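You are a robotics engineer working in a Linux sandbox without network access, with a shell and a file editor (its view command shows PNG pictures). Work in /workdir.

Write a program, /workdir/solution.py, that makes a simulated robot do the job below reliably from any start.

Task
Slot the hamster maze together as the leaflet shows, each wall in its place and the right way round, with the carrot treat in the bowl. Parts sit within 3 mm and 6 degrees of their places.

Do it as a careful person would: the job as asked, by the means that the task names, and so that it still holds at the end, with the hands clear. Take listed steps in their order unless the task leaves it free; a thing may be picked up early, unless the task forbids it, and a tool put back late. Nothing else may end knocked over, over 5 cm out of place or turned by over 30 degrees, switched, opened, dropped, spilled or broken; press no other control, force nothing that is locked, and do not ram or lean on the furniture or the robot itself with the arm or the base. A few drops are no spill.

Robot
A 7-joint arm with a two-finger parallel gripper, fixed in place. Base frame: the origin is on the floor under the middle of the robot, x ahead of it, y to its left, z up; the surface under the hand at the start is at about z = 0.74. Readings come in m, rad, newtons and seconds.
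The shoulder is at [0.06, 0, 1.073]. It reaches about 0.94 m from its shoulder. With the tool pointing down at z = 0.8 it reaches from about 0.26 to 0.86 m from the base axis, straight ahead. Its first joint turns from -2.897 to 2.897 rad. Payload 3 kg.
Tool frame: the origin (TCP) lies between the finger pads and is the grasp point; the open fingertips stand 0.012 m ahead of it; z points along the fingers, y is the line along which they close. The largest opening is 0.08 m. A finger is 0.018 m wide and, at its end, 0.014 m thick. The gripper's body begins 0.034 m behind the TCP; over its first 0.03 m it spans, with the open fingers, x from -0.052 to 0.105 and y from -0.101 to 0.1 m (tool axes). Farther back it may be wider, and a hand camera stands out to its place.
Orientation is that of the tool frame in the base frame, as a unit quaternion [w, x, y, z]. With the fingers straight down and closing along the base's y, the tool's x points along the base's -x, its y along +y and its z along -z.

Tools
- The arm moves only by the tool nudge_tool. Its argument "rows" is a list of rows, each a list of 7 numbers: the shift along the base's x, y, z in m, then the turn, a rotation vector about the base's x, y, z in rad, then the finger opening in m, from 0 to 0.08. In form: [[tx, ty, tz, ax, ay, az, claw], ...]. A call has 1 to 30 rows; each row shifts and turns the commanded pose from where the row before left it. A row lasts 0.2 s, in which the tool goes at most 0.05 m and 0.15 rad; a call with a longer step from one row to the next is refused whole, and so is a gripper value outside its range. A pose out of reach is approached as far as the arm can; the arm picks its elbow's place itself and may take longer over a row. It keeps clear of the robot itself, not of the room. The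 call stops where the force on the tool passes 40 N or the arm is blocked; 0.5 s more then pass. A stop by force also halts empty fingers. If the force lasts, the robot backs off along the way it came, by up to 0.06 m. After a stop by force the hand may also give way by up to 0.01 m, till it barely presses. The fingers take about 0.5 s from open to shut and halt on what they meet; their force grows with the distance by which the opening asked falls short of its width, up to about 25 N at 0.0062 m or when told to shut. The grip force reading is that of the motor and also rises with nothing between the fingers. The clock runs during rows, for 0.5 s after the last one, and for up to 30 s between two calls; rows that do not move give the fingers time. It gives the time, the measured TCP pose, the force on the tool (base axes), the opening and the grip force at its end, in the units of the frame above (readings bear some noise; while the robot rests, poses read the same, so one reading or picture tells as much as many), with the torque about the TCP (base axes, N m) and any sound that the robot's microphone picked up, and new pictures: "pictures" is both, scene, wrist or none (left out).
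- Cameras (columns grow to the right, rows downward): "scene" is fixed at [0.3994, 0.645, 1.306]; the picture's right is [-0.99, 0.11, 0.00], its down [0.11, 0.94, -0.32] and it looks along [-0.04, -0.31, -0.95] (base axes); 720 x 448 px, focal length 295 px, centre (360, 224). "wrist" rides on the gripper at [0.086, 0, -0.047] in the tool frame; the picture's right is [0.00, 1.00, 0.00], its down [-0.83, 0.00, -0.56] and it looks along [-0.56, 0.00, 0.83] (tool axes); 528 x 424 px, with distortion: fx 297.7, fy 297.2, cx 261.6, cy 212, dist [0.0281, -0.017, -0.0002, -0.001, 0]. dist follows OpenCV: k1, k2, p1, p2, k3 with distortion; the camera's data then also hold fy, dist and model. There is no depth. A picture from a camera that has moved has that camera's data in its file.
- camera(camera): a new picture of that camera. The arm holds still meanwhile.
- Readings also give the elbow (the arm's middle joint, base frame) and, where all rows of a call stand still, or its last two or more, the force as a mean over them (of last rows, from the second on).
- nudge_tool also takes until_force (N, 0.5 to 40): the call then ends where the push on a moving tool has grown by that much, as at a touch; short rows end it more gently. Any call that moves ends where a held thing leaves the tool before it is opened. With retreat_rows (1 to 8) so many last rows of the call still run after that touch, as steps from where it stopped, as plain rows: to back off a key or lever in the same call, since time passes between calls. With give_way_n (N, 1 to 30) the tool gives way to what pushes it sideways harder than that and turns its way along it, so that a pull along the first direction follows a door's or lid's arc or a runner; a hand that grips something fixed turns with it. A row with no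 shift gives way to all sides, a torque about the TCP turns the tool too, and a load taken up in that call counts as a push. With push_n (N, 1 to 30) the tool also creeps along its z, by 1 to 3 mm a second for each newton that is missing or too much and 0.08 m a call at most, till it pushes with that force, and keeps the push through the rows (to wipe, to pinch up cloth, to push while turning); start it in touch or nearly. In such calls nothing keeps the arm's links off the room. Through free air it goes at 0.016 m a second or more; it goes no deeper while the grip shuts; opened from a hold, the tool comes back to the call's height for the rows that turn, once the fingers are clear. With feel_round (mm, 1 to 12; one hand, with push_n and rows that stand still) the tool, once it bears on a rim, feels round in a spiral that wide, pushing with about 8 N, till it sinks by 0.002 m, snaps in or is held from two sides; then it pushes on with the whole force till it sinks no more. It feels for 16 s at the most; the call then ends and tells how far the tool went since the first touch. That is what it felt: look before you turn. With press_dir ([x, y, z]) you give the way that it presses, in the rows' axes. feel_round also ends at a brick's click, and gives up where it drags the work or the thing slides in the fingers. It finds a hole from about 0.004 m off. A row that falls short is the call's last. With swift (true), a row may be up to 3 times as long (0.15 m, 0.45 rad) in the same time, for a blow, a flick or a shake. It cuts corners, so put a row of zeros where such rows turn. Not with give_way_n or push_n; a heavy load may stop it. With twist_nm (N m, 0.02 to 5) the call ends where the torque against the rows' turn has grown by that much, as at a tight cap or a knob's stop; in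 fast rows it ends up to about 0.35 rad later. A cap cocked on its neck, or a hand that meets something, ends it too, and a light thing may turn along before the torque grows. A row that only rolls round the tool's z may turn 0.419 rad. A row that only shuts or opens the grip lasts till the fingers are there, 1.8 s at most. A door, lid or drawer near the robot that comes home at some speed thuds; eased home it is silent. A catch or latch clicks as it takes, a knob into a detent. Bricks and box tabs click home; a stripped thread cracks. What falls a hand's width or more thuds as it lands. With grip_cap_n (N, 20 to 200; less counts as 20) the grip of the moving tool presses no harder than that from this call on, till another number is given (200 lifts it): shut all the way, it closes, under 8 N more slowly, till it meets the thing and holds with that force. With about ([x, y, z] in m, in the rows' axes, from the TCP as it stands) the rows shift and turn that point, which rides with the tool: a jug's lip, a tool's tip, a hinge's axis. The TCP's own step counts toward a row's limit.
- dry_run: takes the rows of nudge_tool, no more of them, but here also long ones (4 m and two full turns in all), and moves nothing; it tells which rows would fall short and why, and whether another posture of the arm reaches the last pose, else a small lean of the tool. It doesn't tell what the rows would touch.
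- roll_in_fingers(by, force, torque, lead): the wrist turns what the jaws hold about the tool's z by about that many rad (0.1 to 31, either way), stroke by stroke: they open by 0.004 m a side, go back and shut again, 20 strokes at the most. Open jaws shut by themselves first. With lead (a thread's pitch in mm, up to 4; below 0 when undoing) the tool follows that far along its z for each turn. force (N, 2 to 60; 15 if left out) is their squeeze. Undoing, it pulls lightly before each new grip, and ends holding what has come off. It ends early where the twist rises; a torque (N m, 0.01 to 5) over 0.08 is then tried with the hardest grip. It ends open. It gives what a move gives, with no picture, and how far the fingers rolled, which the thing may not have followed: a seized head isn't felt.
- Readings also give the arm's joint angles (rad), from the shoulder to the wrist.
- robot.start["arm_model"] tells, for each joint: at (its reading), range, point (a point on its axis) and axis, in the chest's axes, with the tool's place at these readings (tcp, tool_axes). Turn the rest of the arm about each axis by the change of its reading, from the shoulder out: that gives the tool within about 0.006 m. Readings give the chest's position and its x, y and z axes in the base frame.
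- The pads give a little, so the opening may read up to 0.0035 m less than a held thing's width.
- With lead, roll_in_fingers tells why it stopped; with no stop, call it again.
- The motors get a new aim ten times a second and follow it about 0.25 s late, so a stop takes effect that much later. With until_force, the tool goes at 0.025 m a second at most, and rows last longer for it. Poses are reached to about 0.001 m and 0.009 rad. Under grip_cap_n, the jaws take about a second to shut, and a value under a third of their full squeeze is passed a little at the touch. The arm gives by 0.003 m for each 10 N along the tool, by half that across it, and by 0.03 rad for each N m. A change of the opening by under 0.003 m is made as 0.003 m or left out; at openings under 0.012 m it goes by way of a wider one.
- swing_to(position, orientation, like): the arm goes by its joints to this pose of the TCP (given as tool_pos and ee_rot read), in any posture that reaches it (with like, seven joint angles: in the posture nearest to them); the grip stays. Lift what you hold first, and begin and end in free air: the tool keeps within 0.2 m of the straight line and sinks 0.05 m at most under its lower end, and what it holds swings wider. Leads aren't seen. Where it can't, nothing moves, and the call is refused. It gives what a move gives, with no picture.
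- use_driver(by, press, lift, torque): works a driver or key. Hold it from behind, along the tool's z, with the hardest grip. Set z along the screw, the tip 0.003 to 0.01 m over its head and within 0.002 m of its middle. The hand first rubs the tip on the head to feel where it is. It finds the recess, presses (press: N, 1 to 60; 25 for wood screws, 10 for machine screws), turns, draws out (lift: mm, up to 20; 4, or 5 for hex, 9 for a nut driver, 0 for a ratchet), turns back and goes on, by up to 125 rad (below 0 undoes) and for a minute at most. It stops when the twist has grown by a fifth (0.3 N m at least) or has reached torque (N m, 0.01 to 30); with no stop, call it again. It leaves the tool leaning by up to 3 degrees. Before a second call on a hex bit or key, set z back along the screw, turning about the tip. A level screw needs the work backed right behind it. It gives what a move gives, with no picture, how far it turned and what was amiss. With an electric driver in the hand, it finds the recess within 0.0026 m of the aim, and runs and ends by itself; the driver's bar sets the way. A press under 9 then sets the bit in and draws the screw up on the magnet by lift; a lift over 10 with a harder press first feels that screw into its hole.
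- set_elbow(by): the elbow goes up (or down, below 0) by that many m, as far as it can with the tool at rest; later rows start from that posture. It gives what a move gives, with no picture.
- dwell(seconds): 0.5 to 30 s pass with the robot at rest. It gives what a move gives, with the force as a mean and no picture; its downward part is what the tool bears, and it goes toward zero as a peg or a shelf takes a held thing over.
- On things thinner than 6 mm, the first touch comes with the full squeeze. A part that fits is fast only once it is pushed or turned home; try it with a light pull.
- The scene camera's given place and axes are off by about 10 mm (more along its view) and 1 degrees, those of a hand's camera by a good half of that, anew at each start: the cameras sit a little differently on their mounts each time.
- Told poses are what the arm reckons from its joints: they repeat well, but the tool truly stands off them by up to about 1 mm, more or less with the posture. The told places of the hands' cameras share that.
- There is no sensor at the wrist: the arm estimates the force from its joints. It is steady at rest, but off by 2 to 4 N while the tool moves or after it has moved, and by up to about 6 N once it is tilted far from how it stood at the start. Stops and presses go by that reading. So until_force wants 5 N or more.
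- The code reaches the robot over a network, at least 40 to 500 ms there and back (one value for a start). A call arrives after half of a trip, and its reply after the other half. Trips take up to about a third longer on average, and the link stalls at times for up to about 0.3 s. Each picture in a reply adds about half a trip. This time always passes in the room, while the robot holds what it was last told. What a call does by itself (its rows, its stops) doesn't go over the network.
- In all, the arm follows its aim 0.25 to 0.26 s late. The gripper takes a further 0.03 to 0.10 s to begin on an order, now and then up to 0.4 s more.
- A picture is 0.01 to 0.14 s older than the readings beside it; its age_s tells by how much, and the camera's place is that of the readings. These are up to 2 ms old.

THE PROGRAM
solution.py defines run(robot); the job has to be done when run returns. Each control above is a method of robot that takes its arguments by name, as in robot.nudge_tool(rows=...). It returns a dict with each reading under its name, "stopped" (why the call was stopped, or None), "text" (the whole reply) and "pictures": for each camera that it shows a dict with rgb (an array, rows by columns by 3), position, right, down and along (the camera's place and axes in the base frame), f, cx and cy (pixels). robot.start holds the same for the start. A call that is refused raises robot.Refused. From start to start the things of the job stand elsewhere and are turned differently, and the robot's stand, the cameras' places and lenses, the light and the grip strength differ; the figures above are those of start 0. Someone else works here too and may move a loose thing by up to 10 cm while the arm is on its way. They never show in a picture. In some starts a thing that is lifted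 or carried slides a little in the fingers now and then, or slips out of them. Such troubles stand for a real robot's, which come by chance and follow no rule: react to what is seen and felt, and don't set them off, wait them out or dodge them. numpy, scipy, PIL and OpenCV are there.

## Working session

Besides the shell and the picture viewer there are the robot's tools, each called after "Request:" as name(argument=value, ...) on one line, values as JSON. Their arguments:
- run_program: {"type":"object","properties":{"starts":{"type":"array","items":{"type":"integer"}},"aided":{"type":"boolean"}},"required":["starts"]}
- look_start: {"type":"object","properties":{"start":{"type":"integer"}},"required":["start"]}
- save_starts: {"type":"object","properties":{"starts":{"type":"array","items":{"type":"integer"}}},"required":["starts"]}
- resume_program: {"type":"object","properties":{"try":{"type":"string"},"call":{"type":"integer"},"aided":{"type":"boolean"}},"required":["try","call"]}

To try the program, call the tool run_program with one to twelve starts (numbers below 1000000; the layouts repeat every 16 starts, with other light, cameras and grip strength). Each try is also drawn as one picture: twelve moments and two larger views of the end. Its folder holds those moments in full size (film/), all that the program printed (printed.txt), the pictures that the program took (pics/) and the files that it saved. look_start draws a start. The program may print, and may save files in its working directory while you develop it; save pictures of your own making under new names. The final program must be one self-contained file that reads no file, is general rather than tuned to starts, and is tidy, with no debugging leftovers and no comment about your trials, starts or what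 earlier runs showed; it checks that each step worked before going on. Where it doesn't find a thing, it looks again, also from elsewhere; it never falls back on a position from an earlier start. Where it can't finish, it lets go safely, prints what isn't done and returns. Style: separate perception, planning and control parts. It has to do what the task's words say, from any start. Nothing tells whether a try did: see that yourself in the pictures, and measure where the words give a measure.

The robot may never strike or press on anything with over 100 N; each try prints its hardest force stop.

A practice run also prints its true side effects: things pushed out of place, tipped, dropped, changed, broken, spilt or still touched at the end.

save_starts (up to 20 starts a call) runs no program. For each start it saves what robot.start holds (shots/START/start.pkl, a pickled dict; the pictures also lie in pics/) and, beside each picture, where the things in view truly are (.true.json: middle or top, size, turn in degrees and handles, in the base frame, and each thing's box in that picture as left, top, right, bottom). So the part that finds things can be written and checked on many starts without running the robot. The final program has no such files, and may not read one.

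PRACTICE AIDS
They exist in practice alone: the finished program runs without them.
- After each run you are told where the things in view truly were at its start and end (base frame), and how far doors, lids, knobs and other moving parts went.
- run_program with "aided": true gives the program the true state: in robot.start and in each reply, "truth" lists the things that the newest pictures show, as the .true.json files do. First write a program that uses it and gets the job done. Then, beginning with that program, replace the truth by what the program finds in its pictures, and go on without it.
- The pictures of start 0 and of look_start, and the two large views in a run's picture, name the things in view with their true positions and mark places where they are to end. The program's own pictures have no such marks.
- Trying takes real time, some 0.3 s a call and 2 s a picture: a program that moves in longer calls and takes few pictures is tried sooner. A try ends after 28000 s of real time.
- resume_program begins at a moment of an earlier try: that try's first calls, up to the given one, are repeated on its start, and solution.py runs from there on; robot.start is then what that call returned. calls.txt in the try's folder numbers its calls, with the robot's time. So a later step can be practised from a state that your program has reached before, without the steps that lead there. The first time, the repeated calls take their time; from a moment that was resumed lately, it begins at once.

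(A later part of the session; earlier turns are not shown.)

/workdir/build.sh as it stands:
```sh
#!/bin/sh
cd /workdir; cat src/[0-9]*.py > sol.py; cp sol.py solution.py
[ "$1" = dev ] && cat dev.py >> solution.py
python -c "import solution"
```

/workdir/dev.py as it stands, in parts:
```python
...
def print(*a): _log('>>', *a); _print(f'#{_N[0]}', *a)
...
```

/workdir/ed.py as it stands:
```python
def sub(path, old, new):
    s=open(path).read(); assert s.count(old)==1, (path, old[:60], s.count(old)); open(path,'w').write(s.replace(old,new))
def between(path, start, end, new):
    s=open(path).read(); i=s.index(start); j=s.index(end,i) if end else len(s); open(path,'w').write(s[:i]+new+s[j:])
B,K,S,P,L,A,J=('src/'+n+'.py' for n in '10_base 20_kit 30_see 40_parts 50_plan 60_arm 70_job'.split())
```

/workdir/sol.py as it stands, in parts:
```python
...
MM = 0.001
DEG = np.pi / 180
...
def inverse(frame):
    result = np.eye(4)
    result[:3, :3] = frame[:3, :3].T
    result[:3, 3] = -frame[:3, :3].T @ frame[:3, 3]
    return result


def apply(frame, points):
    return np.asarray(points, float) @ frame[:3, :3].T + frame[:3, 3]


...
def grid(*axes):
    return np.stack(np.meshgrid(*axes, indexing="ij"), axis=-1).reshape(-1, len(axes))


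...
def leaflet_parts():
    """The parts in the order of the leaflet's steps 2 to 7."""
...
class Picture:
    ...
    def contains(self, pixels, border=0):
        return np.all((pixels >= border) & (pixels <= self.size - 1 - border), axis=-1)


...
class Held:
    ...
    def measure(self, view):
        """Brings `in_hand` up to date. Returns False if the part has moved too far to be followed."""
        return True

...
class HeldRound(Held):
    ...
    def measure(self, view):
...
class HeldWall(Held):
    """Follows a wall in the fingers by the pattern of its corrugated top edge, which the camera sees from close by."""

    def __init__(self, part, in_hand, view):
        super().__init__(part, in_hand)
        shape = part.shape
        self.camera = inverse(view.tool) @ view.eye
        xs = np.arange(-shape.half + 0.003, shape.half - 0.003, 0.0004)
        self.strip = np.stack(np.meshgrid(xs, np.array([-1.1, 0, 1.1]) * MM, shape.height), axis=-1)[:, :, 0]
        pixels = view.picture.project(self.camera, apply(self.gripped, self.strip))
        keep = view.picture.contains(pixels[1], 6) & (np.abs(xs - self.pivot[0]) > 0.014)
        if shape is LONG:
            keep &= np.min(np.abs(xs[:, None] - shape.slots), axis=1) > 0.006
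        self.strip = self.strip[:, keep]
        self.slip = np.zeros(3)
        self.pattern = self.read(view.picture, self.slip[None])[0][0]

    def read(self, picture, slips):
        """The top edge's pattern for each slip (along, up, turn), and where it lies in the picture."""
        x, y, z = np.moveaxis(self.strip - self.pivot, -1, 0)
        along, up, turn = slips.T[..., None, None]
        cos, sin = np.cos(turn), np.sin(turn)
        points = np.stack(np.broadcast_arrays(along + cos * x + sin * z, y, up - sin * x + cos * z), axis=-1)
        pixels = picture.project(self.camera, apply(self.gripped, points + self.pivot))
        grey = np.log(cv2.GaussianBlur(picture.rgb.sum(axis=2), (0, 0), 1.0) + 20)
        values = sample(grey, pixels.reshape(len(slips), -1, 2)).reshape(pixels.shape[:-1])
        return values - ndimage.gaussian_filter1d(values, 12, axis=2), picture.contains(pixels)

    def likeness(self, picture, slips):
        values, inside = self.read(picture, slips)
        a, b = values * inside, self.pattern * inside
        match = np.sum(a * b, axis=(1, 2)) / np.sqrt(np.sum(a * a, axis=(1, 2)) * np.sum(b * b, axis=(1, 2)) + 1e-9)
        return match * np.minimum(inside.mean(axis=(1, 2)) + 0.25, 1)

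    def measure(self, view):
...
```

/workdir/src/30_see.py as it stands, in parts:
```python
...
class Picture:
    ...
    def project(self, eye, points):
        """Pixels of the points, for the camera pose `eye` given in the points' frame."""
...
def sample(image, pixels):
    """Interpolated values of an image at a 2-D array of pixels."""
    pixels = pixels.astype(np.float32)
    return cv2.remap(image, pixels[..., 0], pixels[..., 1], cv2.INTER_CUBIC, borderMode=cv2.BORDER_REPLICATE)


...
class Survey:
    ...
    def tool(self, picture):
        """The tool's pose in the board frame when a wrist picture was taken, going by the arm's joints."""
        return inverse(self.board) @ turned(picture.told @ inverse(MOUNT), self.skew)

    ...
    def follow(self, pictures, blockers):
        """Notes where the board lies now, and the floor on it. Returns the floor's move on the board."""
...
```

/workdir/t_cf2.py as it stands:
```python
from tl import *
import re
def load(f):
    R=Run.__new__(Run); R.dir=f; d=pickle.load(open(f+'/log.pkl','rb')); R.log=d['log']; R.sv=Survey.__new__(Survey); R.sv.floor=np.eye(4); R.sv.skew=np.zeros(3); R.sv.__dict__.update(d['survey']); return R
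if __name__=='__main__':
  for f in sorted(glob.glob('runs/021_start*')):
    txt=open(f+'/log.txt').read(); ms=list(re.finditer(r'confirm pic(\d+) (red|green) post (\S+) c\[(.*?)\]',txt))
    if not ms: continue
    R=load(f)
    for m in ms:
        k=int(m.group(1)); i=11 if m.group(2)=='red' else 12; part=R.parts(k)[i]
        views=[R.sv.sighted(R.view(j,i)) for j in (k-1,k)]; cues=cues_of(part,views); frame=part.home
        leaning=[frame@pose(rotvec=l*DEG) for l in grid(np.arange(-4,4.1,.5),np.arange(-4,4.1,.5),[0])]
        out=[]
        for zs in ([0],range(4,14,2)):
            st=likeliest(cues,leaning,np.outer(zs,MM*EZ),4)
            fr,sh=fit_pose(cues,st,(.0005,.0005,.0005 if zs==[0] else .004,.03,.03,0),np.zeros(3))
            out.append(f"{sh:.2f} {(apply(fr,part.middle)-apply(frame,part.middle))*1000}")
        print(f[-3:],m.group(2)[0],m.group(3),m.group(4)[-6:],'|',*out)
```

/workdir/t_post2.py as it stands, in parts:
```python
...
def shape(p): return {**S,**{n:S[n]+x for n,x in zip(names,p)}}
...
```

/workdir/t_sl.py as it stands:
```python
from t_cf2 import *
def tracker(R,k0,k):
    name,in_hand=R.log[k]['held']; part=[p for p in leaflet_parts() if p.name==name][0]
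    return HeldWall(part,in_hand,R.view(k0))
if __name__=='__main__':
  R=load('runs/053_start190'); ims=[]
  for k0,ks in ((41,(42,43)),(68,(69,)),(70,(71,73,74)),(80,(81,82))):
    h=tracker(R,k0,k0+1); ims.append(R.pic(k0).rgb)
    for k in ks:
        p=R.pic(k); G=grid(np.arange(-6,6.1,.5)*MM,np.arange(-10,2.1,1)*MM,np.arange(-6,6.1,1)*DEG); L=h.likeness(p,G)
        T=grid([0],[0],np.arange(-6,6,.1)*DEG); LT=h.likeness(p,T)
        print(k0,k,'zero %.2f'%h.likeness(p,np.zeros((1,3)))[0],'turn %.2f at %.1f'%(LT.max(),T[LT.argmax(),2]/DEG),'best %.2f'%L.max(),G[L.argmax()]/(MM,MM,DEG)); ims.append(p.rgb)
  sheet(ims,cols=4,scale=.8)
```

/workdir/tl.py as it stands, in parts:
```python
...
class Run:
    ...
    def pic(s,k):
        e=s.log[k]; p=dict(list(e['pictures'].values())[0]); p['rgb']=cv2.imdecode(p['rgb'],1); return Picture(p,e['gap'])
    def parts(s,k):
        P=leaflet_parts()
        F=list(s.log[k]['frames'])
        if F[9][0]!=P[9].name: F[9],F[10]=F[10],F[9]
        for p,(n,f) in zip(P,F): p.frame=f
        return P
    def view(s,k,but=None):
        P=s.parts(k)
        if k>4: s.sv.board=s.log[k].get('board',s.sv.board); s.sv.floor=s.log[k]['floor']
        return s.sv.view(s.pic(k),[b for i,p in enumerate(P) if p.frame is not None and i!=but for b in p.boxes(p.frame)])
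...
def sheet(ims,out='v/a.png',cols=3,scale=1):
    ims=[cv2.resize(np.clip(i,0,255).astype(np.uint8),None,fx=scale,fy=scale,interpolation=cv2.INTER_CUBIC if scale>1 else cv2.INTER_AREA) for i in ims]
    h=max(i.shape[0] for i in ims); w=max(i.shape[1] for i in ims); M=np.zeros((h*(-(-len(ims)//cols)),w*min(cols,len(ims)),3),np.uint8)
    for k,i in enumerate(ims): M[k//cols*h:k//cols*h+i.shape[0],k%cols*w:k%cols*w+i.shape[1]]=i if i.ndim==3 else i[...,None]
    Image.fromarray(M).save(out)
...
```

View /workdir/v/a.png

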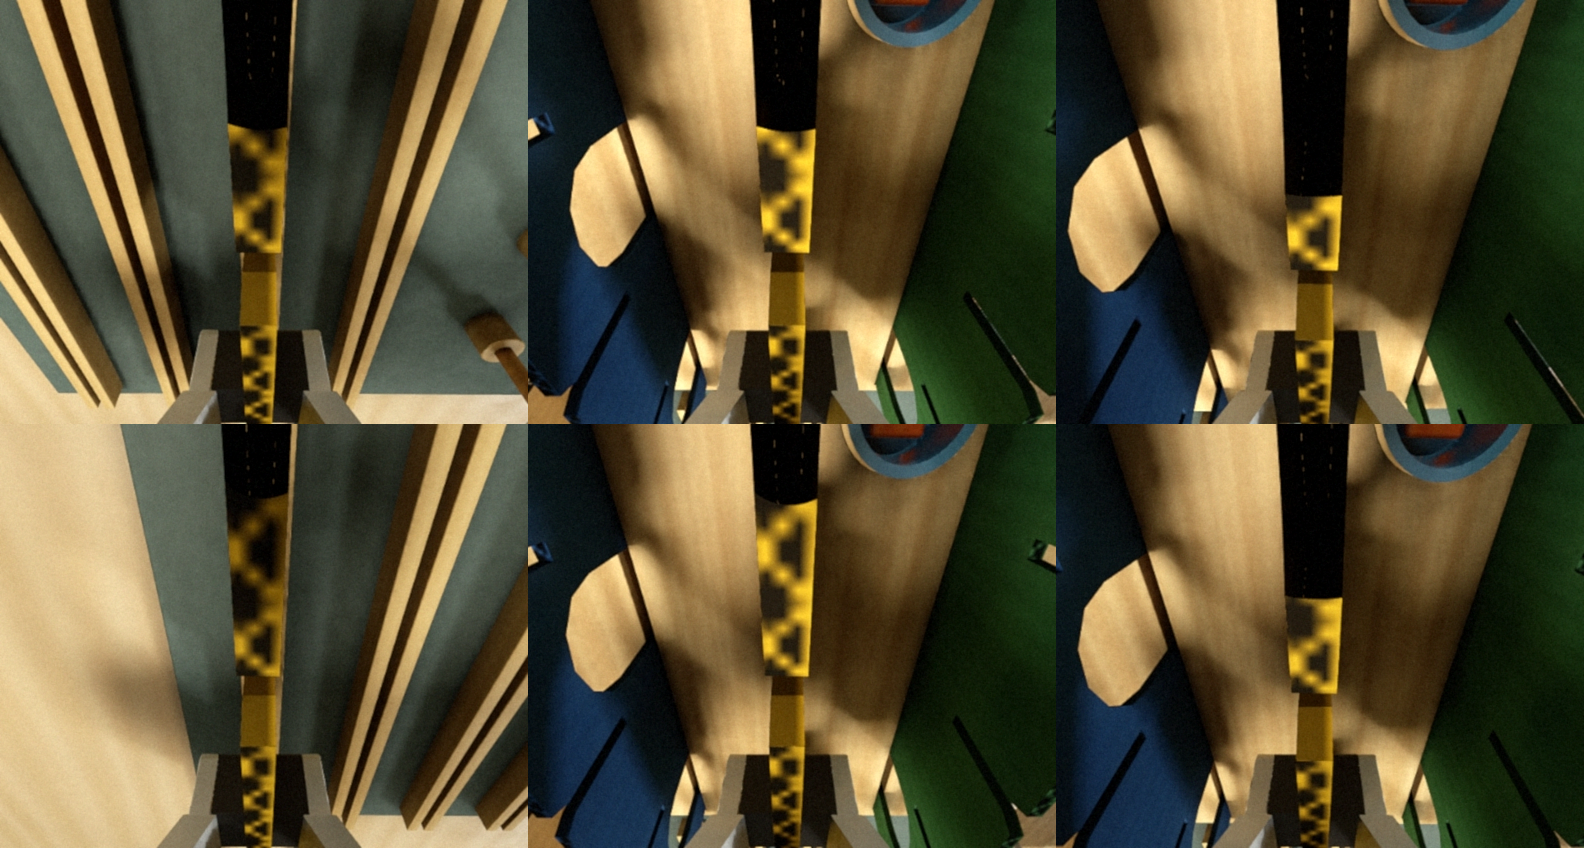

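```bash
cd /workdir && grep -n "class Picture" -A42 src/30_see.py; cat > t_clip.py <<'E'
from tl import *
def case(name,k0,ks):
    r=Run(name); e=r.log[ks[0]]
    P=r.parts(k0); nm,ih=e['held']; 
    cands=[p for p in P if p.name==nm]; v0=r.view(k0)
    w=min(cands,key=lambda p:np.linalg.norm(p.frame[:3,3]-v0.tool[:3,3]))
    h=follow(w,v0); 
    return r,h,v0
if __name__=='__main__':
  for name,k0,ks in (('077_start260',10,[14,15]),('076_start260',58,[62,63]),('072_start244',48,[51,52])):
    r,h,v0=case(name,k0,ks)
    pts=apply(h.gripped,h.strip[1]); d=apply(inverse(h.camera),pts)[:,2]
    px=v0.picture.project(h.camera,pts); g=sample(v0.picture.rgb.sum(axis=2),px)
    print(name,len(d)); print(np.c_[h.strip[1,::8,0]*1000,d[::8]*1000,px[::8,1],g[::8]].round(1).T)
    for k in ks:
        turns=np.arange(-6,6,.1)*DEG; l=h.likeness(r.pic(k),grid([0],[0],turns)); print(k,turns[l.argmax()]/DEG,l.max(),h.measure(r.view(k)),h.slip)
E
grep -n "take\|pic4[6-9]\|pic5[0-2]" runs/072_start244/log.txt | sed -n 4,16p | cut -c1-120; python t_clip.py
```

```text
5:class Picture:
6-    """A picture with its lens, the told pose of its camera (base frame) and the finger opening at the time."""
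7-
8-    def __init__(self, data, gap):
9-        self.rgb = np.asarray(data["rgb"], np.float32)
10-        self.size = np.array(self.rgb.shape[1::-1])
11-        self.focal = np.array([data["f"], data.get("fy", data["f"])], float)
12-        self.centre = np.array([data["cx"], data["cy"]], float)
13-        self.dist = np.array(data.get("dist", np.zeros(5)), float)
14-        axes = Rotation.from_matrix(np.array([data["right"], data["down"], data["along"]]).T)
15-        self.told = pose(data["position"], axes.as_rotvec())
16-        self.gap = gap
17-
18-    @property
19-    def pixels(self):
20-        return np.stack(np.meshgrid(*map(np.arange, self.size)), axis=-1)
21-
22-    @property
23-    def wood(self):
24-        """The image in which bare wood stands out."""
25-        return self.rgb[..., :2].mean(axis=2)
26-
27-    def project(self, eye, points):
28-        """Pixels of the points, for the camera pose `eye` given in the points' frame."""
29-        local = apply(inverse(eye), points)
30-        depth = np.maximum(local[..., 2], 1e-4)
31-        x, y = local[..., 0] / depth, local[..., 1] / depth
32-        r2 = np.minimum(x * x + y * y, 2.0)
33-        k1, k2, p1, p2, k3 = self.dist
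34-        gain = 1 + r2 * (k1 + r2 * (k2 + r2 * k3))
35-        flat = np.stack([x * gain + 2 * p1 * x * y + p2 * (r2 + 2 * x * x),
36-                         y * gain + 2 * p2 * x * y + p1 * (r2 + 2 * y * y)], axis=-1)
37-        return np.where(x[..., None] ** 2 + y[..., None] ** 2 < 9, flat * self.focal + self.centre, -1e4)
38-
39-    def rays(self, eye, pixels):
40-        flat = (np.asarray(pixels, float).reshape(-1, 1, 2) - self.centre) / self.focal
41-        flat = cv2.undistortPoints(flat, np.eye(3), self.dist).reshape(-1, 2)
42-        return unit(np.c_[flat, np.ones(len(flat))]) @ eye[:3, :3].T
43-
44-    def on_level(self, eye, pixels, z):
45-        rays = self.rays(eye, pixels)
46-        return eye[:3, 3] + rays * ((z - eye[2, 3]) / np.minimum(rays[:, 2:], -1e-3))
47-
115: take c[-303.   61.   25.] yaw 0.0 roll 0.0 pitch -0.0 hold [ 0.  0. 62.] lean -0 
139: confirm pic46 brown long wall 0.73 c[  0.7 100.9  29. ] yaw -0.0 roll 0.4 pitch 0.0 
141: take c[-303.   11.   25.] yaw 0.0 roll 0.0 pitch -0.0 hold [ 0.  0. 62.] lean -0 
148:  pic48 measure True slid [0. 0. 0.] [0. 0. 0.]
151:  pic49 measure True slid [0. 0. 0.] [0. 0. 0.]
154:  pic50 measure True slid [0. 0. 0.] [0. 0. 0.]
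158:  pic51 measure True slid [ 1.5  0.  -0.1] [0.  1.4 0. ]
163:  pic52 measure False slid [ 1.5  0.  -0.1] [0.  1.4 0. ]
191: take c[-301.3   11.    25. ] yaw 0.0 roll 0.0 pitch -0.0 hold [ 0.  0. 62.] lean -0 
211: take c[-301.2   11.    25. ] yaw 0.0 roll 0.0 pitch -0.0 hold [ 0.  0. 62.] lean -0 
234: take c[-303.1  111.    25. ] yaw 0.0 roll 0.0 pitch -0.0 hold [ 0.  0. 62.] lean -0 
259: take c[185.  16.  19.] yaw 90.0 roll 0.0 pitch -0.0 hold [-5.  0. 50.] lean -0 
286: take c[320.  16.  19.] yaw 90.0 roll 0.0 pitch -0.0 hold [-60.   0.  50.] lean 10 
077_start260 93
[[ 32.4  35.6  38.8  42.   45.2  48.4  51.6  66.8  70.   73.2  76.4  79.6]
 [ 43.6  41.8  40.   38.2  36.4  34.6  32.8  24.3  22.5  20.7  18.9  17.1]
 [416.6 406.3 395.  382.8 369.3 354.4 337.9 227.5 193.7 154.  106.5  48.6]
 [233.7 165.7  86.7  41.1 140.1 128.8 151.4  90.8 156.6 193.2   2.5   3.9]]
14 -2.1316282072803006e-14 0.9366954565048218 True [-0.    0.    0.01]
15 -1.500000000000016 0.617661714553833 False [-0.    0.    0.01]
076_start260 100
[[ 30.8  34.   37.2  40.4  43.6  46.8  50.   53.2  68.4  71.6  74.8  78.   81.2]
 [ 46.   44.2  42.4  40.6  38.8  37.   35.2  33.4  24.8  23.   21.2  19.4  17.6]
 [416.2 406.5 396.  384.5 372.  358.3 343.3 326.6 215.2 181.3 141.5  94.   36.4]
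 [ 66.7  38.9 155.9 188.5 169.5 103.1  45.4 145.6  46.1  51.2  73.8 105.1   0.5]]
62 -2.1316282072803006e-14 0.9107918739318848 True [ 0.  0. -0.]
63 -1.6000000000000156 0.6432524919509888 False [ 0.  0. -0.]Traceback (most recent call last):
  File "/workdir/t_clip.py", line 12, in <module>
    pts=apply(h.gripped,h.strip[1]); d=apply(inverse(h.camera),pts)[:,2]
                        ^^^^^^^
AttributeError: 'Held' object has no attribute 'strip'
```

```bash
cd /workdir && cat t_tr.py; sed -n 141,165p runs/072_start244/log.txt | cut -c1-150; ls runs | sed 's/_.*//' | uniq | tail -12 | tr '\n' ' '; du -sh runs; df -h /workdir | tail -1
```

```text
from t_sl import *
import re,sys,warnings; warnings.simplefilter('ignore')
from multiprocessing import Pool
def one(f):
    R=load(f); txt=open(f+'/log.txt').read(); n=int(f[-3:])
    board=R.log[6].get('board',R.sv.board); bl=[b for p in R.parts(0) if p.frame is not None for b in p.boxes(p.frame)]
    pics=[R.pic(k) for k in range(5)]; s=Survey(pics,board,bl); R.sv.mount=s.mount
    q=[s.quality]+[Survey(pics,board@pose(g*.06*EY),bl).quality for g in (-1,1)] if len(sys.argv)>1 else [0]*3
    out=[]; last=-9
    for k,ok in re.findall(r'pic(\d+) measure (\w+)',txt):
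        k=int(k)
        if 'wall' not in R.log[k]['held'][0]: continue
        if k!=last+1: h=tracker(R,k-1,k); k0=k-1
        last=k; v=R.view(k); r=h.measure(v); out.append((k0,k,ok=='True',r,h.likeness(v.picture,h.slip[None])[0],np.abs(h.slip[:2]).max()*1000))
    return n,q,out
if __name__=='__main__':
    res=Pool(4).map(one,sorted(glob.glob('runs/053*')+glob.glob('runs/04[346]*'))+glob.glob('runs/042_start131'))
    Q=np.array([r[1] for r in res]); print('right min',Q[:-1,0].min(),'wrong max',Q[:-1,1:].max(),'131',Q[-1])
    Ls=np.array([o[4] for r in res for o in r[2] if o[3]]); print(len(Ls),np.percentile(Ls,[0,.5,1,5,50]))
    for n,q,out in res:
        b=[f"{o[0]}-{o[1]}:{int(o[2])}{int(o[3])} {o[4]:.2f}" for o in out if not o[3] or o[4]<.85 ]
        if b: print(n,b)
 take c[-303.   11.   25.] yaw 0.0 roll 0.0 pitch -0.0 hold [ 0.  0. 62.] lean -0 
   #125 nudge t219 at[-304.1   11.1   87.6] off[-1.1  0.1 -0.4] [-0.2  0.5  0.4] F[-1.3 -1.4  1.1] gap 24.1 q3 0.79 w-0.7,0.8 
   #126 set_e t220 at[-304.3   11.    87.9] off[-1.3 -0.  -0.1] [-0.1  0.5  0.4] F[-2.5 -0.6 -1. ] gap 24.1 q3 0.45 w-0.4,0.7  out of reach, approache
   #127 nudge t223 at[-304.1   10.6   46.2] off[-1.1 -0.4  0.2] [-0.2  0.5  0.4] F[ 0.1  0.7 -2.7] gap 24.1 q3 0.41 w-0.4,0.7 
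   #128 nudge t224 at[-304.    10.8   46.2] off[-1.  -0.2  0.2] [-0.   0.4  0.1] F[ 0.1  1.8 -2.9] gap 3.8 q3 0.41 w-0.4,0.7 
   #130 nudge t225 at[-303.8   10.6   61.2] off[-0.8 -0.4  0.2] [-0.2  0.5  0.4] F[-2.3 -2.3 -3.6] gap 3.8 q3 0.43 w-0.4,0.7 
   #131 nudge t229 at[ -1.5 -79.5 112.2] off[-0.6 -0.5  0. ] [-0.2  0.1  0.4] F[-1.3 -1.1 -2.5] gap 3.8 q3 0.40 w-0.2,0.7 
  pic48 measure True slid [0. 0. 0.] [0. 0. 0.]
  sight c[ -1.  -80.3  91.3] yaw 0.4 roll -0.0 pitch -0.0 
   #133 nudge t232 at[ -0.4 -78.8  65.4] off[-0.5 -1.1 -0.5] [-0.2  0.1  0.2] F[-1.1 -0.7 -2.4] gap 3.8 q3 0.36 w-0.3,0.6 
  pic49 measure True slid [0. 0. 0.] [0. 0. 0.]
  sight c[  0.7 -79.5  44. ] yaw -0.1 roll -0.1 pitch 0.0 
   #135 nudge t234 at[ -1.6 -77.9  66.6] off[-1.  -0.6 -0.3] [-0.3  0.1  0.1] F[-0.1 -1.3 -3.3] gap 3.8 q3 0.36 w-0.3,0.6 
  pic50 measure True slid [0. 0. 0.] [0. 0. 0.]
  sight c[ -0.8 -78.4  45.7] yaw -0.1 roll -0.1 pitch 0.0 
   #137 nudge t235 at[ -0.2 -78.8  66.3] off[-0.4 -0.9  0.1] [0.  0.3 0.5] F[-1.  -0.1 -2.8] gap 3.8 q3 0.37 w-0.3,0.6 
   #138 nudge t237 at[ -0.8 -78.6  58. ] off[-1.  -0.8 12.8] [-0.2 -0.1  0.2] F[-1.3 -2.2 -0.8] gap 3.8 q3 0.35 w-0.3,0.6 TOUCH
  pic51 measure True slid [ 1.5  0.  -0.1] [0.  1.4 0. ]
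  sight c[  0.6 -79.1  37. ] yaw 0.2 roll 0.0 pitch -1.6 
  rises [ 4.3 11.7]
   #140 nudge t239 at[ -1.6 -78.5  60.7] off[ 0.4  0.1 -1.3] [ 0.3  0.5 -0. ] F[ 0.1 -1.  -4.2] gap 3.8 q3 0.36 w-0.3,0.6 
   #141 nudge t241 at[ -2.6 -78.4  54.7] off[-0.6  0.2  9.6] [ 0.2  0.1 -0. ] F[-0.7 -0.4 -2.8] gap 3.8 q3 0.35 w-0.3,0.6 TOUCH
  pic52 measure False slid [ 1.5  0.  -0.1] [0.  1.4 0. ]
>> green long wall: it slid in the fingers
 rack
065 066 067 068 069 070 072 073 074 075 076 077 17G	runs
/dev/vda        252G   19G   63G  24% /
```

```bash
cd /workdir && cat t_sl.py | head -30; cp sol.py sol_old.py; python - <<'E'
from ed import *
sub(P,'''    """Follows a wall in the fingers by the pattern of its corrugated top edge, which the camera sees from close by."""

''','''    """Follows a wall in the fingers by the pattern of its corrugated top edge, which the camera sees from close by."""

    NEAREST_SEEN = 0.0215

''')
sub(P,'''        self.pattern = self.read(view.picture, self.slip[None])[0][0]
''','''        self.pattern, self.seen = self.read(view.picture, self.slip[None])
''')
sub(P,'''"""The top edge's pattern for each slip (along, up, turn), and where it lies in the picture."""''','''"""The top edge's pattern for each slip (along, up, turn), and where the picture shows it."""''')
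sub(P,'''        pixels = picture.project(self.camera, apply(self.gripped, points + self.pivot))
        grey = np.log(cv2.GaussianBlur(picture.rgb.sum(axis=2), (0, 0), 1.0) + 20)
        values = sample(grey, pixels.reshape(len(slips), -1, 2)).reshape(pixels.shape[:-1])
        return values - ndimage.gaussian_filter1d(values, 12, axis=2), picture.contains(pixels)

    def likeness(self, picture, slips):
        values, inside = self.read(picture, slips)
        a, b = values * inside, self.pattern * inside
        match = np.sum(a * b, axis=(1, 2)) / np.sqrt(np.sum(a * a, axis=(1, 2)) * np.sum(b * b, axis=(1, 2)) + 1e-9)
        return match * np.minimum(inside.mean(axis=(1, 2)) + 0.25, 1)
''','''        points = apply(inverse(self.camera) @ self.gripped, points + self.pivot)
        pixels = picture.project(np.eye(4), points)
        grey = np.log(cv2.GaussianBlur(picture.rgb.sum(axis=2), (0, 0), 1.0) + 20)
        values = sample(grey, pixels.reshape(len(slips), -1, 2)).reshape(pixels.shape[:-1])
        return values, picture.contains(pixels) & (points[..., 2] > self.NEAREST_SEEN)

    def likeness(self, picture, slips):
        def detail(values):
            smooth, weight = ndimage.gaussian_filter1d(np.array([values * seen, 1.0 * seen]), 12, axis=3)
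            return (values - smooth / (weight + 1e-9)) * seen

        values, seen = self.read(picture, slips)
        seen &= self.seen
        a, b = detail(values), detail(self.pattern)
        match = np.sum(a * b, axis=(1, 2)) / np.sqrt(np.sum(a * a, axis=(1, 2)) * np.sum(b * b, axis=(1, 2)) + 1e-9)
        return match * np.minimum(seen.sum(axis=(1, 2)) / max(self.seen.sum(), 1) + 0.25, 1)
''')
E
./build.sh; cat > t_tr2.py <<'E'
from tl import *
import sol, sol_old, re, warnings; warnings.simplefilter('ignore')
from multiprocessing import Pool
def one(f):
    R=Run(f.split('/')[-1]); txt=open(f+'/log.txt').read(); out=[]; last=-9
    for k,ok in re.findall(r'pic(\d+) measure (\w+)',txt):
        k=int(k); nm,ih=R.log[k]['held']
        if 'wall' not in nm: continue
        if k!=last+1:
            k0=k-1; v0=R.view(k0); hs=[]
            for m in (sol_old,sol):
                w=[p for p in m.leaflet_parts() if p.name==nm][0]; hs.append(m.HeldWall(w,ih,v0))
        last=k; v=R.view(k); row=[f[5:8]+'_'+f[-3:],nm,k0,k,ok=='True']
        for h in hs:
            t=time.time(); r=h.measure(v); row+=[r,h.likeness(v.picture,h.slip[None])[0],h.slip*(1000,1000,1/DEG),time.time()-t]
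        out.append(row)
    return out
if __name__=='__main__':
    fs=sorted(sum((glob.glob(f'runs/{n}_*') for n in sys.argv[1:]),[]))
    res=sum(Pool(2).map(one,fs,1),[]); pickle.dump(res,open('tr2.pkl','wb'))
    for i,nm in ((5,'old'),(9,'new')):
        L=np.array([r[i+1] for r in res if r[i]]); print(nm,len(L),len(res),np.percentile(L,[0,.5,1,5,50]),'t',np.mean([r[i+3] for r in res]))
    D=np.array([r[11]-r[7] for r in res if r[5] and r[9]]); print('diff',np.percentile(np.abs(D),[50,90,99,100],axis=0))
    for r in res:
        if not r[5] or not r[9] or abs(r[11][2]-r[7][2])>.35 or r[10]<.83: print(r[:5],r[5],round(r[6],2),r[7],'|',r[9],round(r[10],2),r[11])
E
time python t_tr2.py 076 077 072
```

```text
from t_cf2 import *
def tracker(R,k0,k):
    name,in_hand=R.log[k]['held']; part=[p for p in leaflet_parts() if p.name==name][0]
    return HeldWall(part,in_hand,R.view(k0))
if __name__=='__main__':
  R=load('runs/053_start190'); ims=[]
  for k0,ks in ((41,(42,43)),(68,(69,)),(70,(71,73,74)),(80,(81,82))):
    h=tracker(R,k0,k0+1); ims.append(R.pic(k0).rgb)
    for k in ks:
        p=R.pic(k); G=grid(np.arange(-6,6.1,.5)*MM,np.arange(-10,2.1,1)*MM,np.arange(-6,6.1,1)*DEG); L=h.likeness(p,G)
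        T=grid([0],[0],np.arange(-6,6,.1)*DEG); LT=h.likeness(p,T)
        print(k0,k,'zero %.2f'%h.likeness(p,np.zeros((1,3)))[0],'turn %.2f at %.1f'%(LT.max(),T[LT.argmax(),2]/DEG),'best %.2f'%L.max(),G[L.argmax()]/(MM,MM,DEG)); ims.append(p.rgb)
  sheet(ims,cols=4,scale=.8)
old 949 956 [0.81 0.88 0.9  0.94 0.99] t 0.07371700732777807
new 952 956 [0.92 0.93 0.94 0.95 0.99] t 0.10593732705176126
diff [[0.   0.   0.  ]
 [0.05 0.   0.05]
 [0.5  0.25 0.4 ]
 [1.2  0.6  0.85]]
['072_228', 'green long wall', 47, 50, True] True 0.97 [-0.25  0.25  0.4 ] | True 0.98 [ 0.  0. -0.]
['072_228', 'red cross wall', 78, 79, True] True 0.98 [ 0.45  0.2  -0.4 ] | True 0.99 [ 0.  0. -0.]
['072_228', 'brown cross wall', 85, 86, True] True 0.97 [ 0.75  0.5  -0.8 ] | True 0.99 [ 0.  0. -0.]
['072_228', 'brown cross wall', 85, 87, True] True 0.97 [ 0.75  0.5  -0.8 ] | True 0.99 [ 0.  0. -0.]
['072_228', 'brown cross wall', 85, 88, True] True 0.98 [ 0.75  0.5  -0.8 ] | True 0.99 [0.   0.   0.05]
['072_228', 'brown cross wall', 108, 109, True] True 0.98 [ 1.    0.35 -0.6 ] | True 0.98 [0.  0.  0.2]
['072_228', 'brown cross wall', 108, 110, True] True 0.98 [ 0.9  0.3 -0.5] | True 0.98 [0.  0.  0.2]
['072_228', 'brown cross wall', 108, 111, True] True 0.98 [ 0.85  0.15 -0.35] | True 0.98 [0.  0.  0.2]
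['072_228', 'brown cross wall', 108, 112, True] True 0.98 [ 0.8   0.25 -0.5 ] | True 0.99 [0.05 0.   0.1 ]
['072_239', 'red cross wall', 69, 70, False] False 0.2 [0. 0. 0.] | False 0.06 [0. 0. 0.]
['072_244', 'green long wall', 47, 52, False] False 0.3 [ 0.    0.05 -1.4 ] | True 0.98 [ 0.  0. -2.]
['072_244', 'white cross wall', 81, 85, True] True 0.9 [ 1.2 -0.1 -0.3] | True 1.0 [0.   0.   0.25]
['076_253', 'yellow long wall', 72, 73, False] False -0.06 [0. 0. 0.] | False -0.06 [0. 0. 0.]
['076_258', 'green long wall', 49, 54, True] True 0.96 [-0.   0.4  0.5] | True 0.98 [-0.05  0.    0.1 ]
['076_258', 'red cross wall', 75, 80, True] True 0.89 [-0.2  0.6 -0.5] | True 0.99 [0.   0.   0.05]
['076_259', 'blue long wall', 33, 34, False] False 0.07 [0. 0. 0.] | False 0.07 [0. 0. 0.]
['076_259', 'red cross wall', 84, 85, False] False -0.07 [0. 0. 0.] | False -0.07 [0. 0. 0.]
['076_260', 'yellow long wall', 58, 60, True] True 0.94 [-0.45  0.1   0.35] | True 0.97 [ 0.  0. -0.]
['076_260', 'yellow long wall', 58, 61, True] True 0.93 [-0.5  0.1  0.4] | True 0.98 [ 0.  0. -0.]
['076_260', 'yellow long wall', 58, 62, True] True 0.93 [-0.5   0.05  0.35] | True 0.97 [ 0.  0. -0.]
['076_260', 'yellow long wall', 58, 63, False] False -0.21 [-0.5   0.05  0.35] | True 0.98 [ 0.05  0.1  -1.45]
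['077_260', 'yellow long wall', 10, 15, False] False -0.2 [-0.4   0.05  0.3 ] | True 0.99 [ 0.    0.05 -1.4 ]
real	1m30.799s
user	2m49.714s
sys	0m9.725s
```

```bash
cd /workdir; sed -i 's/if not r\[5\] or not r\[9\] or abs(r\[11\]\[2\]-r\[7\]\[2\])>.35 or r\[10\]<.83/if not r[5] or not r[9] or abs(r[11][:2]).max()>.4 or r[10]<.88/' t_tr2.py; time python t_tr2.py 054 063 069; python lint.py 120
```

```text
old 1258 1268 [0.89 0.91 0.92 0.95 0.99] t 0.07783247506956949
new 1258 1268 [0.9  0.92 0.94 0.96 0.99] t 0.11102636285384747
diff [[0.   0.   0.  ]
 [0.   0.   0.  ]
 [0.1  0.05 0.1 ]
 [1.2  0.25 0.55]]
['054_195', 'brown long wall', 40, 41, False] False -0.11 [0. 0. 0.] | False -0.11 [0. 0. 0.]
['054_197', 'red cross wall', 70, 71, False] False 0.02 [0. 0. 0.] | False 0.02 [0. 0. 0.]
['054_201', 'brown long wall', 46, 47, False] False -0.01 [0. 0. 0.] | False -0.03 [0. 0. 0.]
['054_201', 'brown cross wall', 98, 99, False] False 0.16 [0. 0. 0.] | False 0.21 [0. 0. 0.]
['063_211', 'blue long wall', 33, 34, False] False -0.03 [0. 0. 0.] | False -0.03 [0. 0. 0.]
['063_211', 'pink cross wall', 94, 95, False] False -0.01 [0. 0. 0.] | False -0.0 [0. 0. 0.]
['063_216', 'brown long wall', 46, 47, False] False 0.02 [0. 0. 0.] | False 0.02 [0. 0. 0.]
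['063_217', 'brown long wall', 39, 40, False] False 0.16 [0. 0. 0.] | False 0.16 [0. 0. 0.]
['069_209', 'brown long wall', 61, 62, True] True 0.89 [-0.95  0.1   0.6 ] | True 0.9 [-1.    0.05  0.55]
['069_209', 'brown long wall', 61, 63, True] True 0.89 [-1.   0.1  0.6] | True 0.9 [-1.    0.05  0.55]
['069_209', 'brown long wall', 61, 64, True] True 0.89 [-1.    0.05  0.55] | True 0.9 [-1.    0.05  0.55]
['069_209', 'brown long wall', 61, 65, True] True 0.91 [-0.95  0.1  -0.5 ] | True 0.92 [-0.9   0.05 -0.6 ]
['069_209', 'brown long wall', 61, 66, True] True 0.9 [-0.95  0.1  -0.7 ] | True 0.91 [-1.05  0.05 -0.7 ]
['069_209', 'brown long wall', 61, 67, True] True 0.9 [-0.95  0.2   1.2 ] | True 0.91 [-1.   0.2  1.2]
['069_222', 'white cross wall', 63, 64, False] False 0.02 [0. 0. 0.] | False 0.02 [0. 0. 0.]
['069_225', 'brown cross wall', 85, 86, False] False 0.03 [0. 0. 0.] | False 0.03 [0. 0. 0.]
unused run
local likeliest {'row'}
local measure {'view'}
long []
real	2m6.685s
user	3m52.507s
sys	0m17.042s
```

```bash
cd /workdir && grep -n "pic62 " -B8 -A26 runs/069_start209/log.txt | cut -c1-140; python - <<'E'
from tl import *
r=Run('069_start209')
nm,ih=r.log[62]['held']; w=[p for p in leaflet_parts() if p.name==nm][0]; v0=r.view(61); h=HeldWall(w,ih,v0)
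for k in (62,63):
    print([ (a,round(h.likeness(r.pic(k),grid([a*MM],[0],np.arange(-2,2,.1)*DEG)).max(),2)) for a in (-1.5,-1,-.5,0,.5)])
sheet([r.pic(k).rgb[:,180:350]*1.5 for k in (61,62,63,67)],cols=4,scale=1.6)
E
```

```text
169- confirm pic60 blue long wall 0.81 c[ 0.2 40.8 29.2] yaw -0.0 roll 0.2 pitch 0.0 
170-== brown long wall (call 166)
171- take c[-302.9   61.    25. ] yaw 0.0 roll 0.0 pitch -0.0 hold [ 0.  0. 62.] lean -0 
172-   #167 nudge t314 at[-303.6   62.    87.6] off[-0.6  1.  -0.4] [ 0.  -0.1 -0.4] F[0.6 1.  0.5] gap 24.0 q3 0.49 w-0.5,1.1 
173-   #168 nudge t317 at[-303.8   61.3   45.4] off[-0.9  0.3 -0.6] [ 0.  -0.1 -0.4] F[-0.1  0.2  0.6] gap 24.0 q3 0.47 w-0.5,1.0 
174-   #169 nudge t318 at[-303.8   60.9   45.5] off[-0.9 -0.1 -0.5] [-0.1 -0.  -0. ] F[-0.2 -2.2  0.6] gap 3.9 q3 0.47 w-0.5,1.0 
175-   #171 nudge t320 at[-302.7   61.7   60.2] off[ 0.2  0.7 -0.8] [ 0.  -0.1 -0.5] F[-0.1  0.4 -0.1] gap 3.9 q3 0.48 w-0.5,1.0 
176-   #172 nudge t324 at[ -1.6 100.9 111.1] off[-0.4 -0.1 -0.7] [ 0.  -0.  -0.5] F[0.6 0.8 0.3] gap 3.9 q3 0.44 w-0.4,1.1 
177:  pic62 measure True slid [-1.6  0.  -0.1] [ 0.  -0.6  0. ]
178-  sight c[ -1.9 101.5  90.5] yaw -0.5 roll 0.1 pitch 0.6 
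179-   #174 nudge t328 at[  0.5 100.3  65. ] off[-0.1 -0.2 -1.2] [ 0.1  0.2 -0.4] F[0.8 0.4 0.5] gap 3.9 q3 0.42 w-0.4,1.1 
180-  pic63 measure True slid [-1.6  0.  -0.1] [ 0.  -0.6  0. ]
181-  sight c[  0.6 100.8  44.8] yaw 0.0 roll -0.0 pitch 0.2 
182-   #176 nudge t330 at[ -0.5 100.6  65.2] off[-0.4 -0.1 -1.2] [ 0.   0.4 -0.4] F[0.8 0.1 0.3] gap 3.9 q3 0.42 w-0.4,1.1 
183-  pic64 measure True slid [-1.6  0.  -0. ] [ 0.  -0.5  0. ]
184-  sight c[ -0.4 101.   44.7] yaw 0.0 roll -0.0 pitch 0.1 
185-   #178 nudge t332 at[  0.3 100.6  66.1] off[ 0.1 -0.1 -0.7] [ 0.4 -0.1 -0.3] F[1.  0.1 0.2] gap 3.9 q3 0.41 w-0.4,1.1 
186-   #179 nudge t334 at[ -1.2 100.7  55. ] off[-1.4 -0.  10.3] [ 0.  -0.4 -0.3] F[-1.6 -0.5  2.3] gap 3.9 q3 0.41 w-0.4,1.1 TOUCH
187-  pic65 measure True slid [-0.4  0.  -0.1] [0.  0.5 0. ]
188-  sight c[ -0.7 101.3  34.7] yaw 0.0 roll 0.1 pitch -1.8 
189-  rises [ 1.5 10. ]
190-   #181 nudge t336 at[ -1.2 100.7  58.4] off[ 1.1  0.1 -0.6] [0.2 0.4 0. ] F[ 0.3  0.3 -0. ] gap 3.9 q3 0.41 w-0.4,1.1 
191-   #182 nudge t339 at[ -1.9 100.8  54.3] off[0.5 0.1 9.6] [0.2 0.4 0. ] F[-0.   1.1  0.8] gap 3.9 q3 0.41 w-0.4,1.1 TOUCH
192-  pic66 measure True slid [-0.2  0.  -0.1] [0.  0.7 0. ]
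193-  sight c[ -1.1 101.3  33.9] yaw 0.0 roll 0.1 pitch -1.5 
194-  rises [1.3 8.4]
195-   #184 nudge t340 at[ -1.7 100.5  58.4] off[ 1.4 -0.4  0.1] [ 0.  0. -0.] F[0.8 0.8 0.4] gap 3.9 q3 0.41 w-0.4,1.1 
196-   #185 nudge t343 at[ -0.9 100.9  49.6] off[2.2 0.1 4.9] [-0.1  0.2 -0. ] F[0.4 0.7 2.3] gap 3.9 q3 0.41 w-0.4,1.1 TOUCH
197-  pic67 measure True slid [-2.2  0.  -0.2] [ 0.  -1.2  0. ]
198-  sight c[ -1.  101.4  29. ] yaw 0.1 roll 0.1 pitch 0.6 
199-  rises [ 1.4 -1.4]
200-   #187 nudge t345 at[ -1.  100.9  49.5] off[-0.1 -0.1 -0.1] [0. 0. 0.] F[-0.1  1.2  1.5] gap 12.9 q3 0.41 w-0.4,1.1 
201-   #188 nudge t347 at[ -0.5 101.1  89.3] off[ 0.4  0.1 -0.3] [-0. -0.  0.] F[-0.   1.1 -0.6] gap 12.9 q3 0.42 w-0.4,1.1 
202-   #189 nudge t351 at[-63.9 -67.4 299.5] off[-0.1  0.5 -1.1] [ 0.1 -0.1  0.1] F[ 0.2  0.2 -0.5] gap 12.9 q3 0.41 w0.2,1.2 
203-   #191 nudge t354 at[-219.9  -49.7  307.5] off[-0.5  0.2 -1.1] [ 0.2 -0.2 -0.1] F[0.8 1.1 1.5] gap 12.9 q3 0.40 w-0.3,1.9 
[(-1.5, np.float64(0.89)), (-1, np.float64(0.9)), (-0.5, np.float64(0.87)), (0, np.float64(0.8)), (0.5, np.float64(0.74))]
[(-1.5, np.float64(0.89)), (-1, np.float64(0.9)), (-0.5, np.float64(0.86)), (0, np.float64(0.8)), (0.5, np.float64(0.73))]
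```

View /workdir/v/a.png

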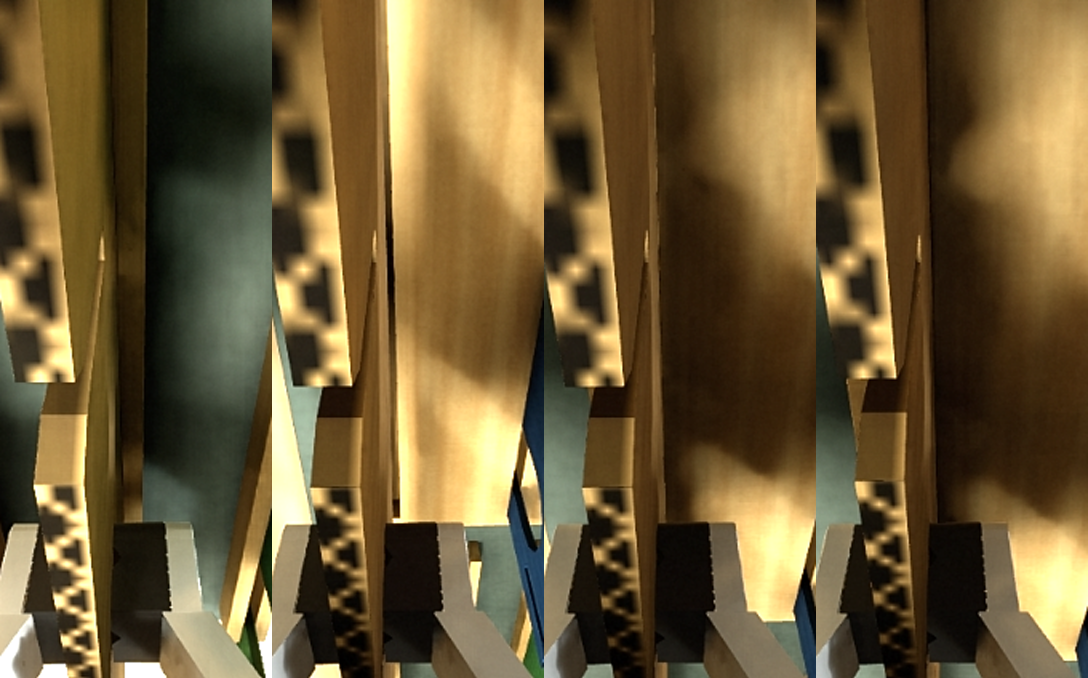

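```bash
cd /workdir && cp -r src old/src_ctx19a && ./build.sh dev; cat chk.py
```

```text
import numpy as np,sys
# rows: start yaw floor(x y) | green yellow blue brown | brown red white pink brown | gpost rpost bowl carrot  (mm)
T={'g':(0,-79),'y':(0,-19),'b':(0,41),'br':(0,101),'c0':(-120,11),'red':(-60,11),'wh':(0,11),'pk':(60,11),'c4':(120,11),'gp':(-126,-109),'rp':(90,-109),'bowl':(90,-49),'car':(90,-49)}
for l in sys.stdin:
    v=list(map(float,l.split())); a=np.radians(v[1]); R=np.array([[np.cos(a),-np.sin(a)],[np.sin(a),np.cos(a)]])
    p=(np.array(v[4:]).reshape(-1,2)-v[2:4])@R
    if p[4,0]>0: p[[4,8]]=p[[8,4]]
    e=np.linalg.norm(p-np.array(list(T.values())),axis=1); print(int(v[0]),'worst %.1f'%e[:-1].max(),list(T)[e[:-1].argmax()],'carrot %.1f'%e[-1])
```

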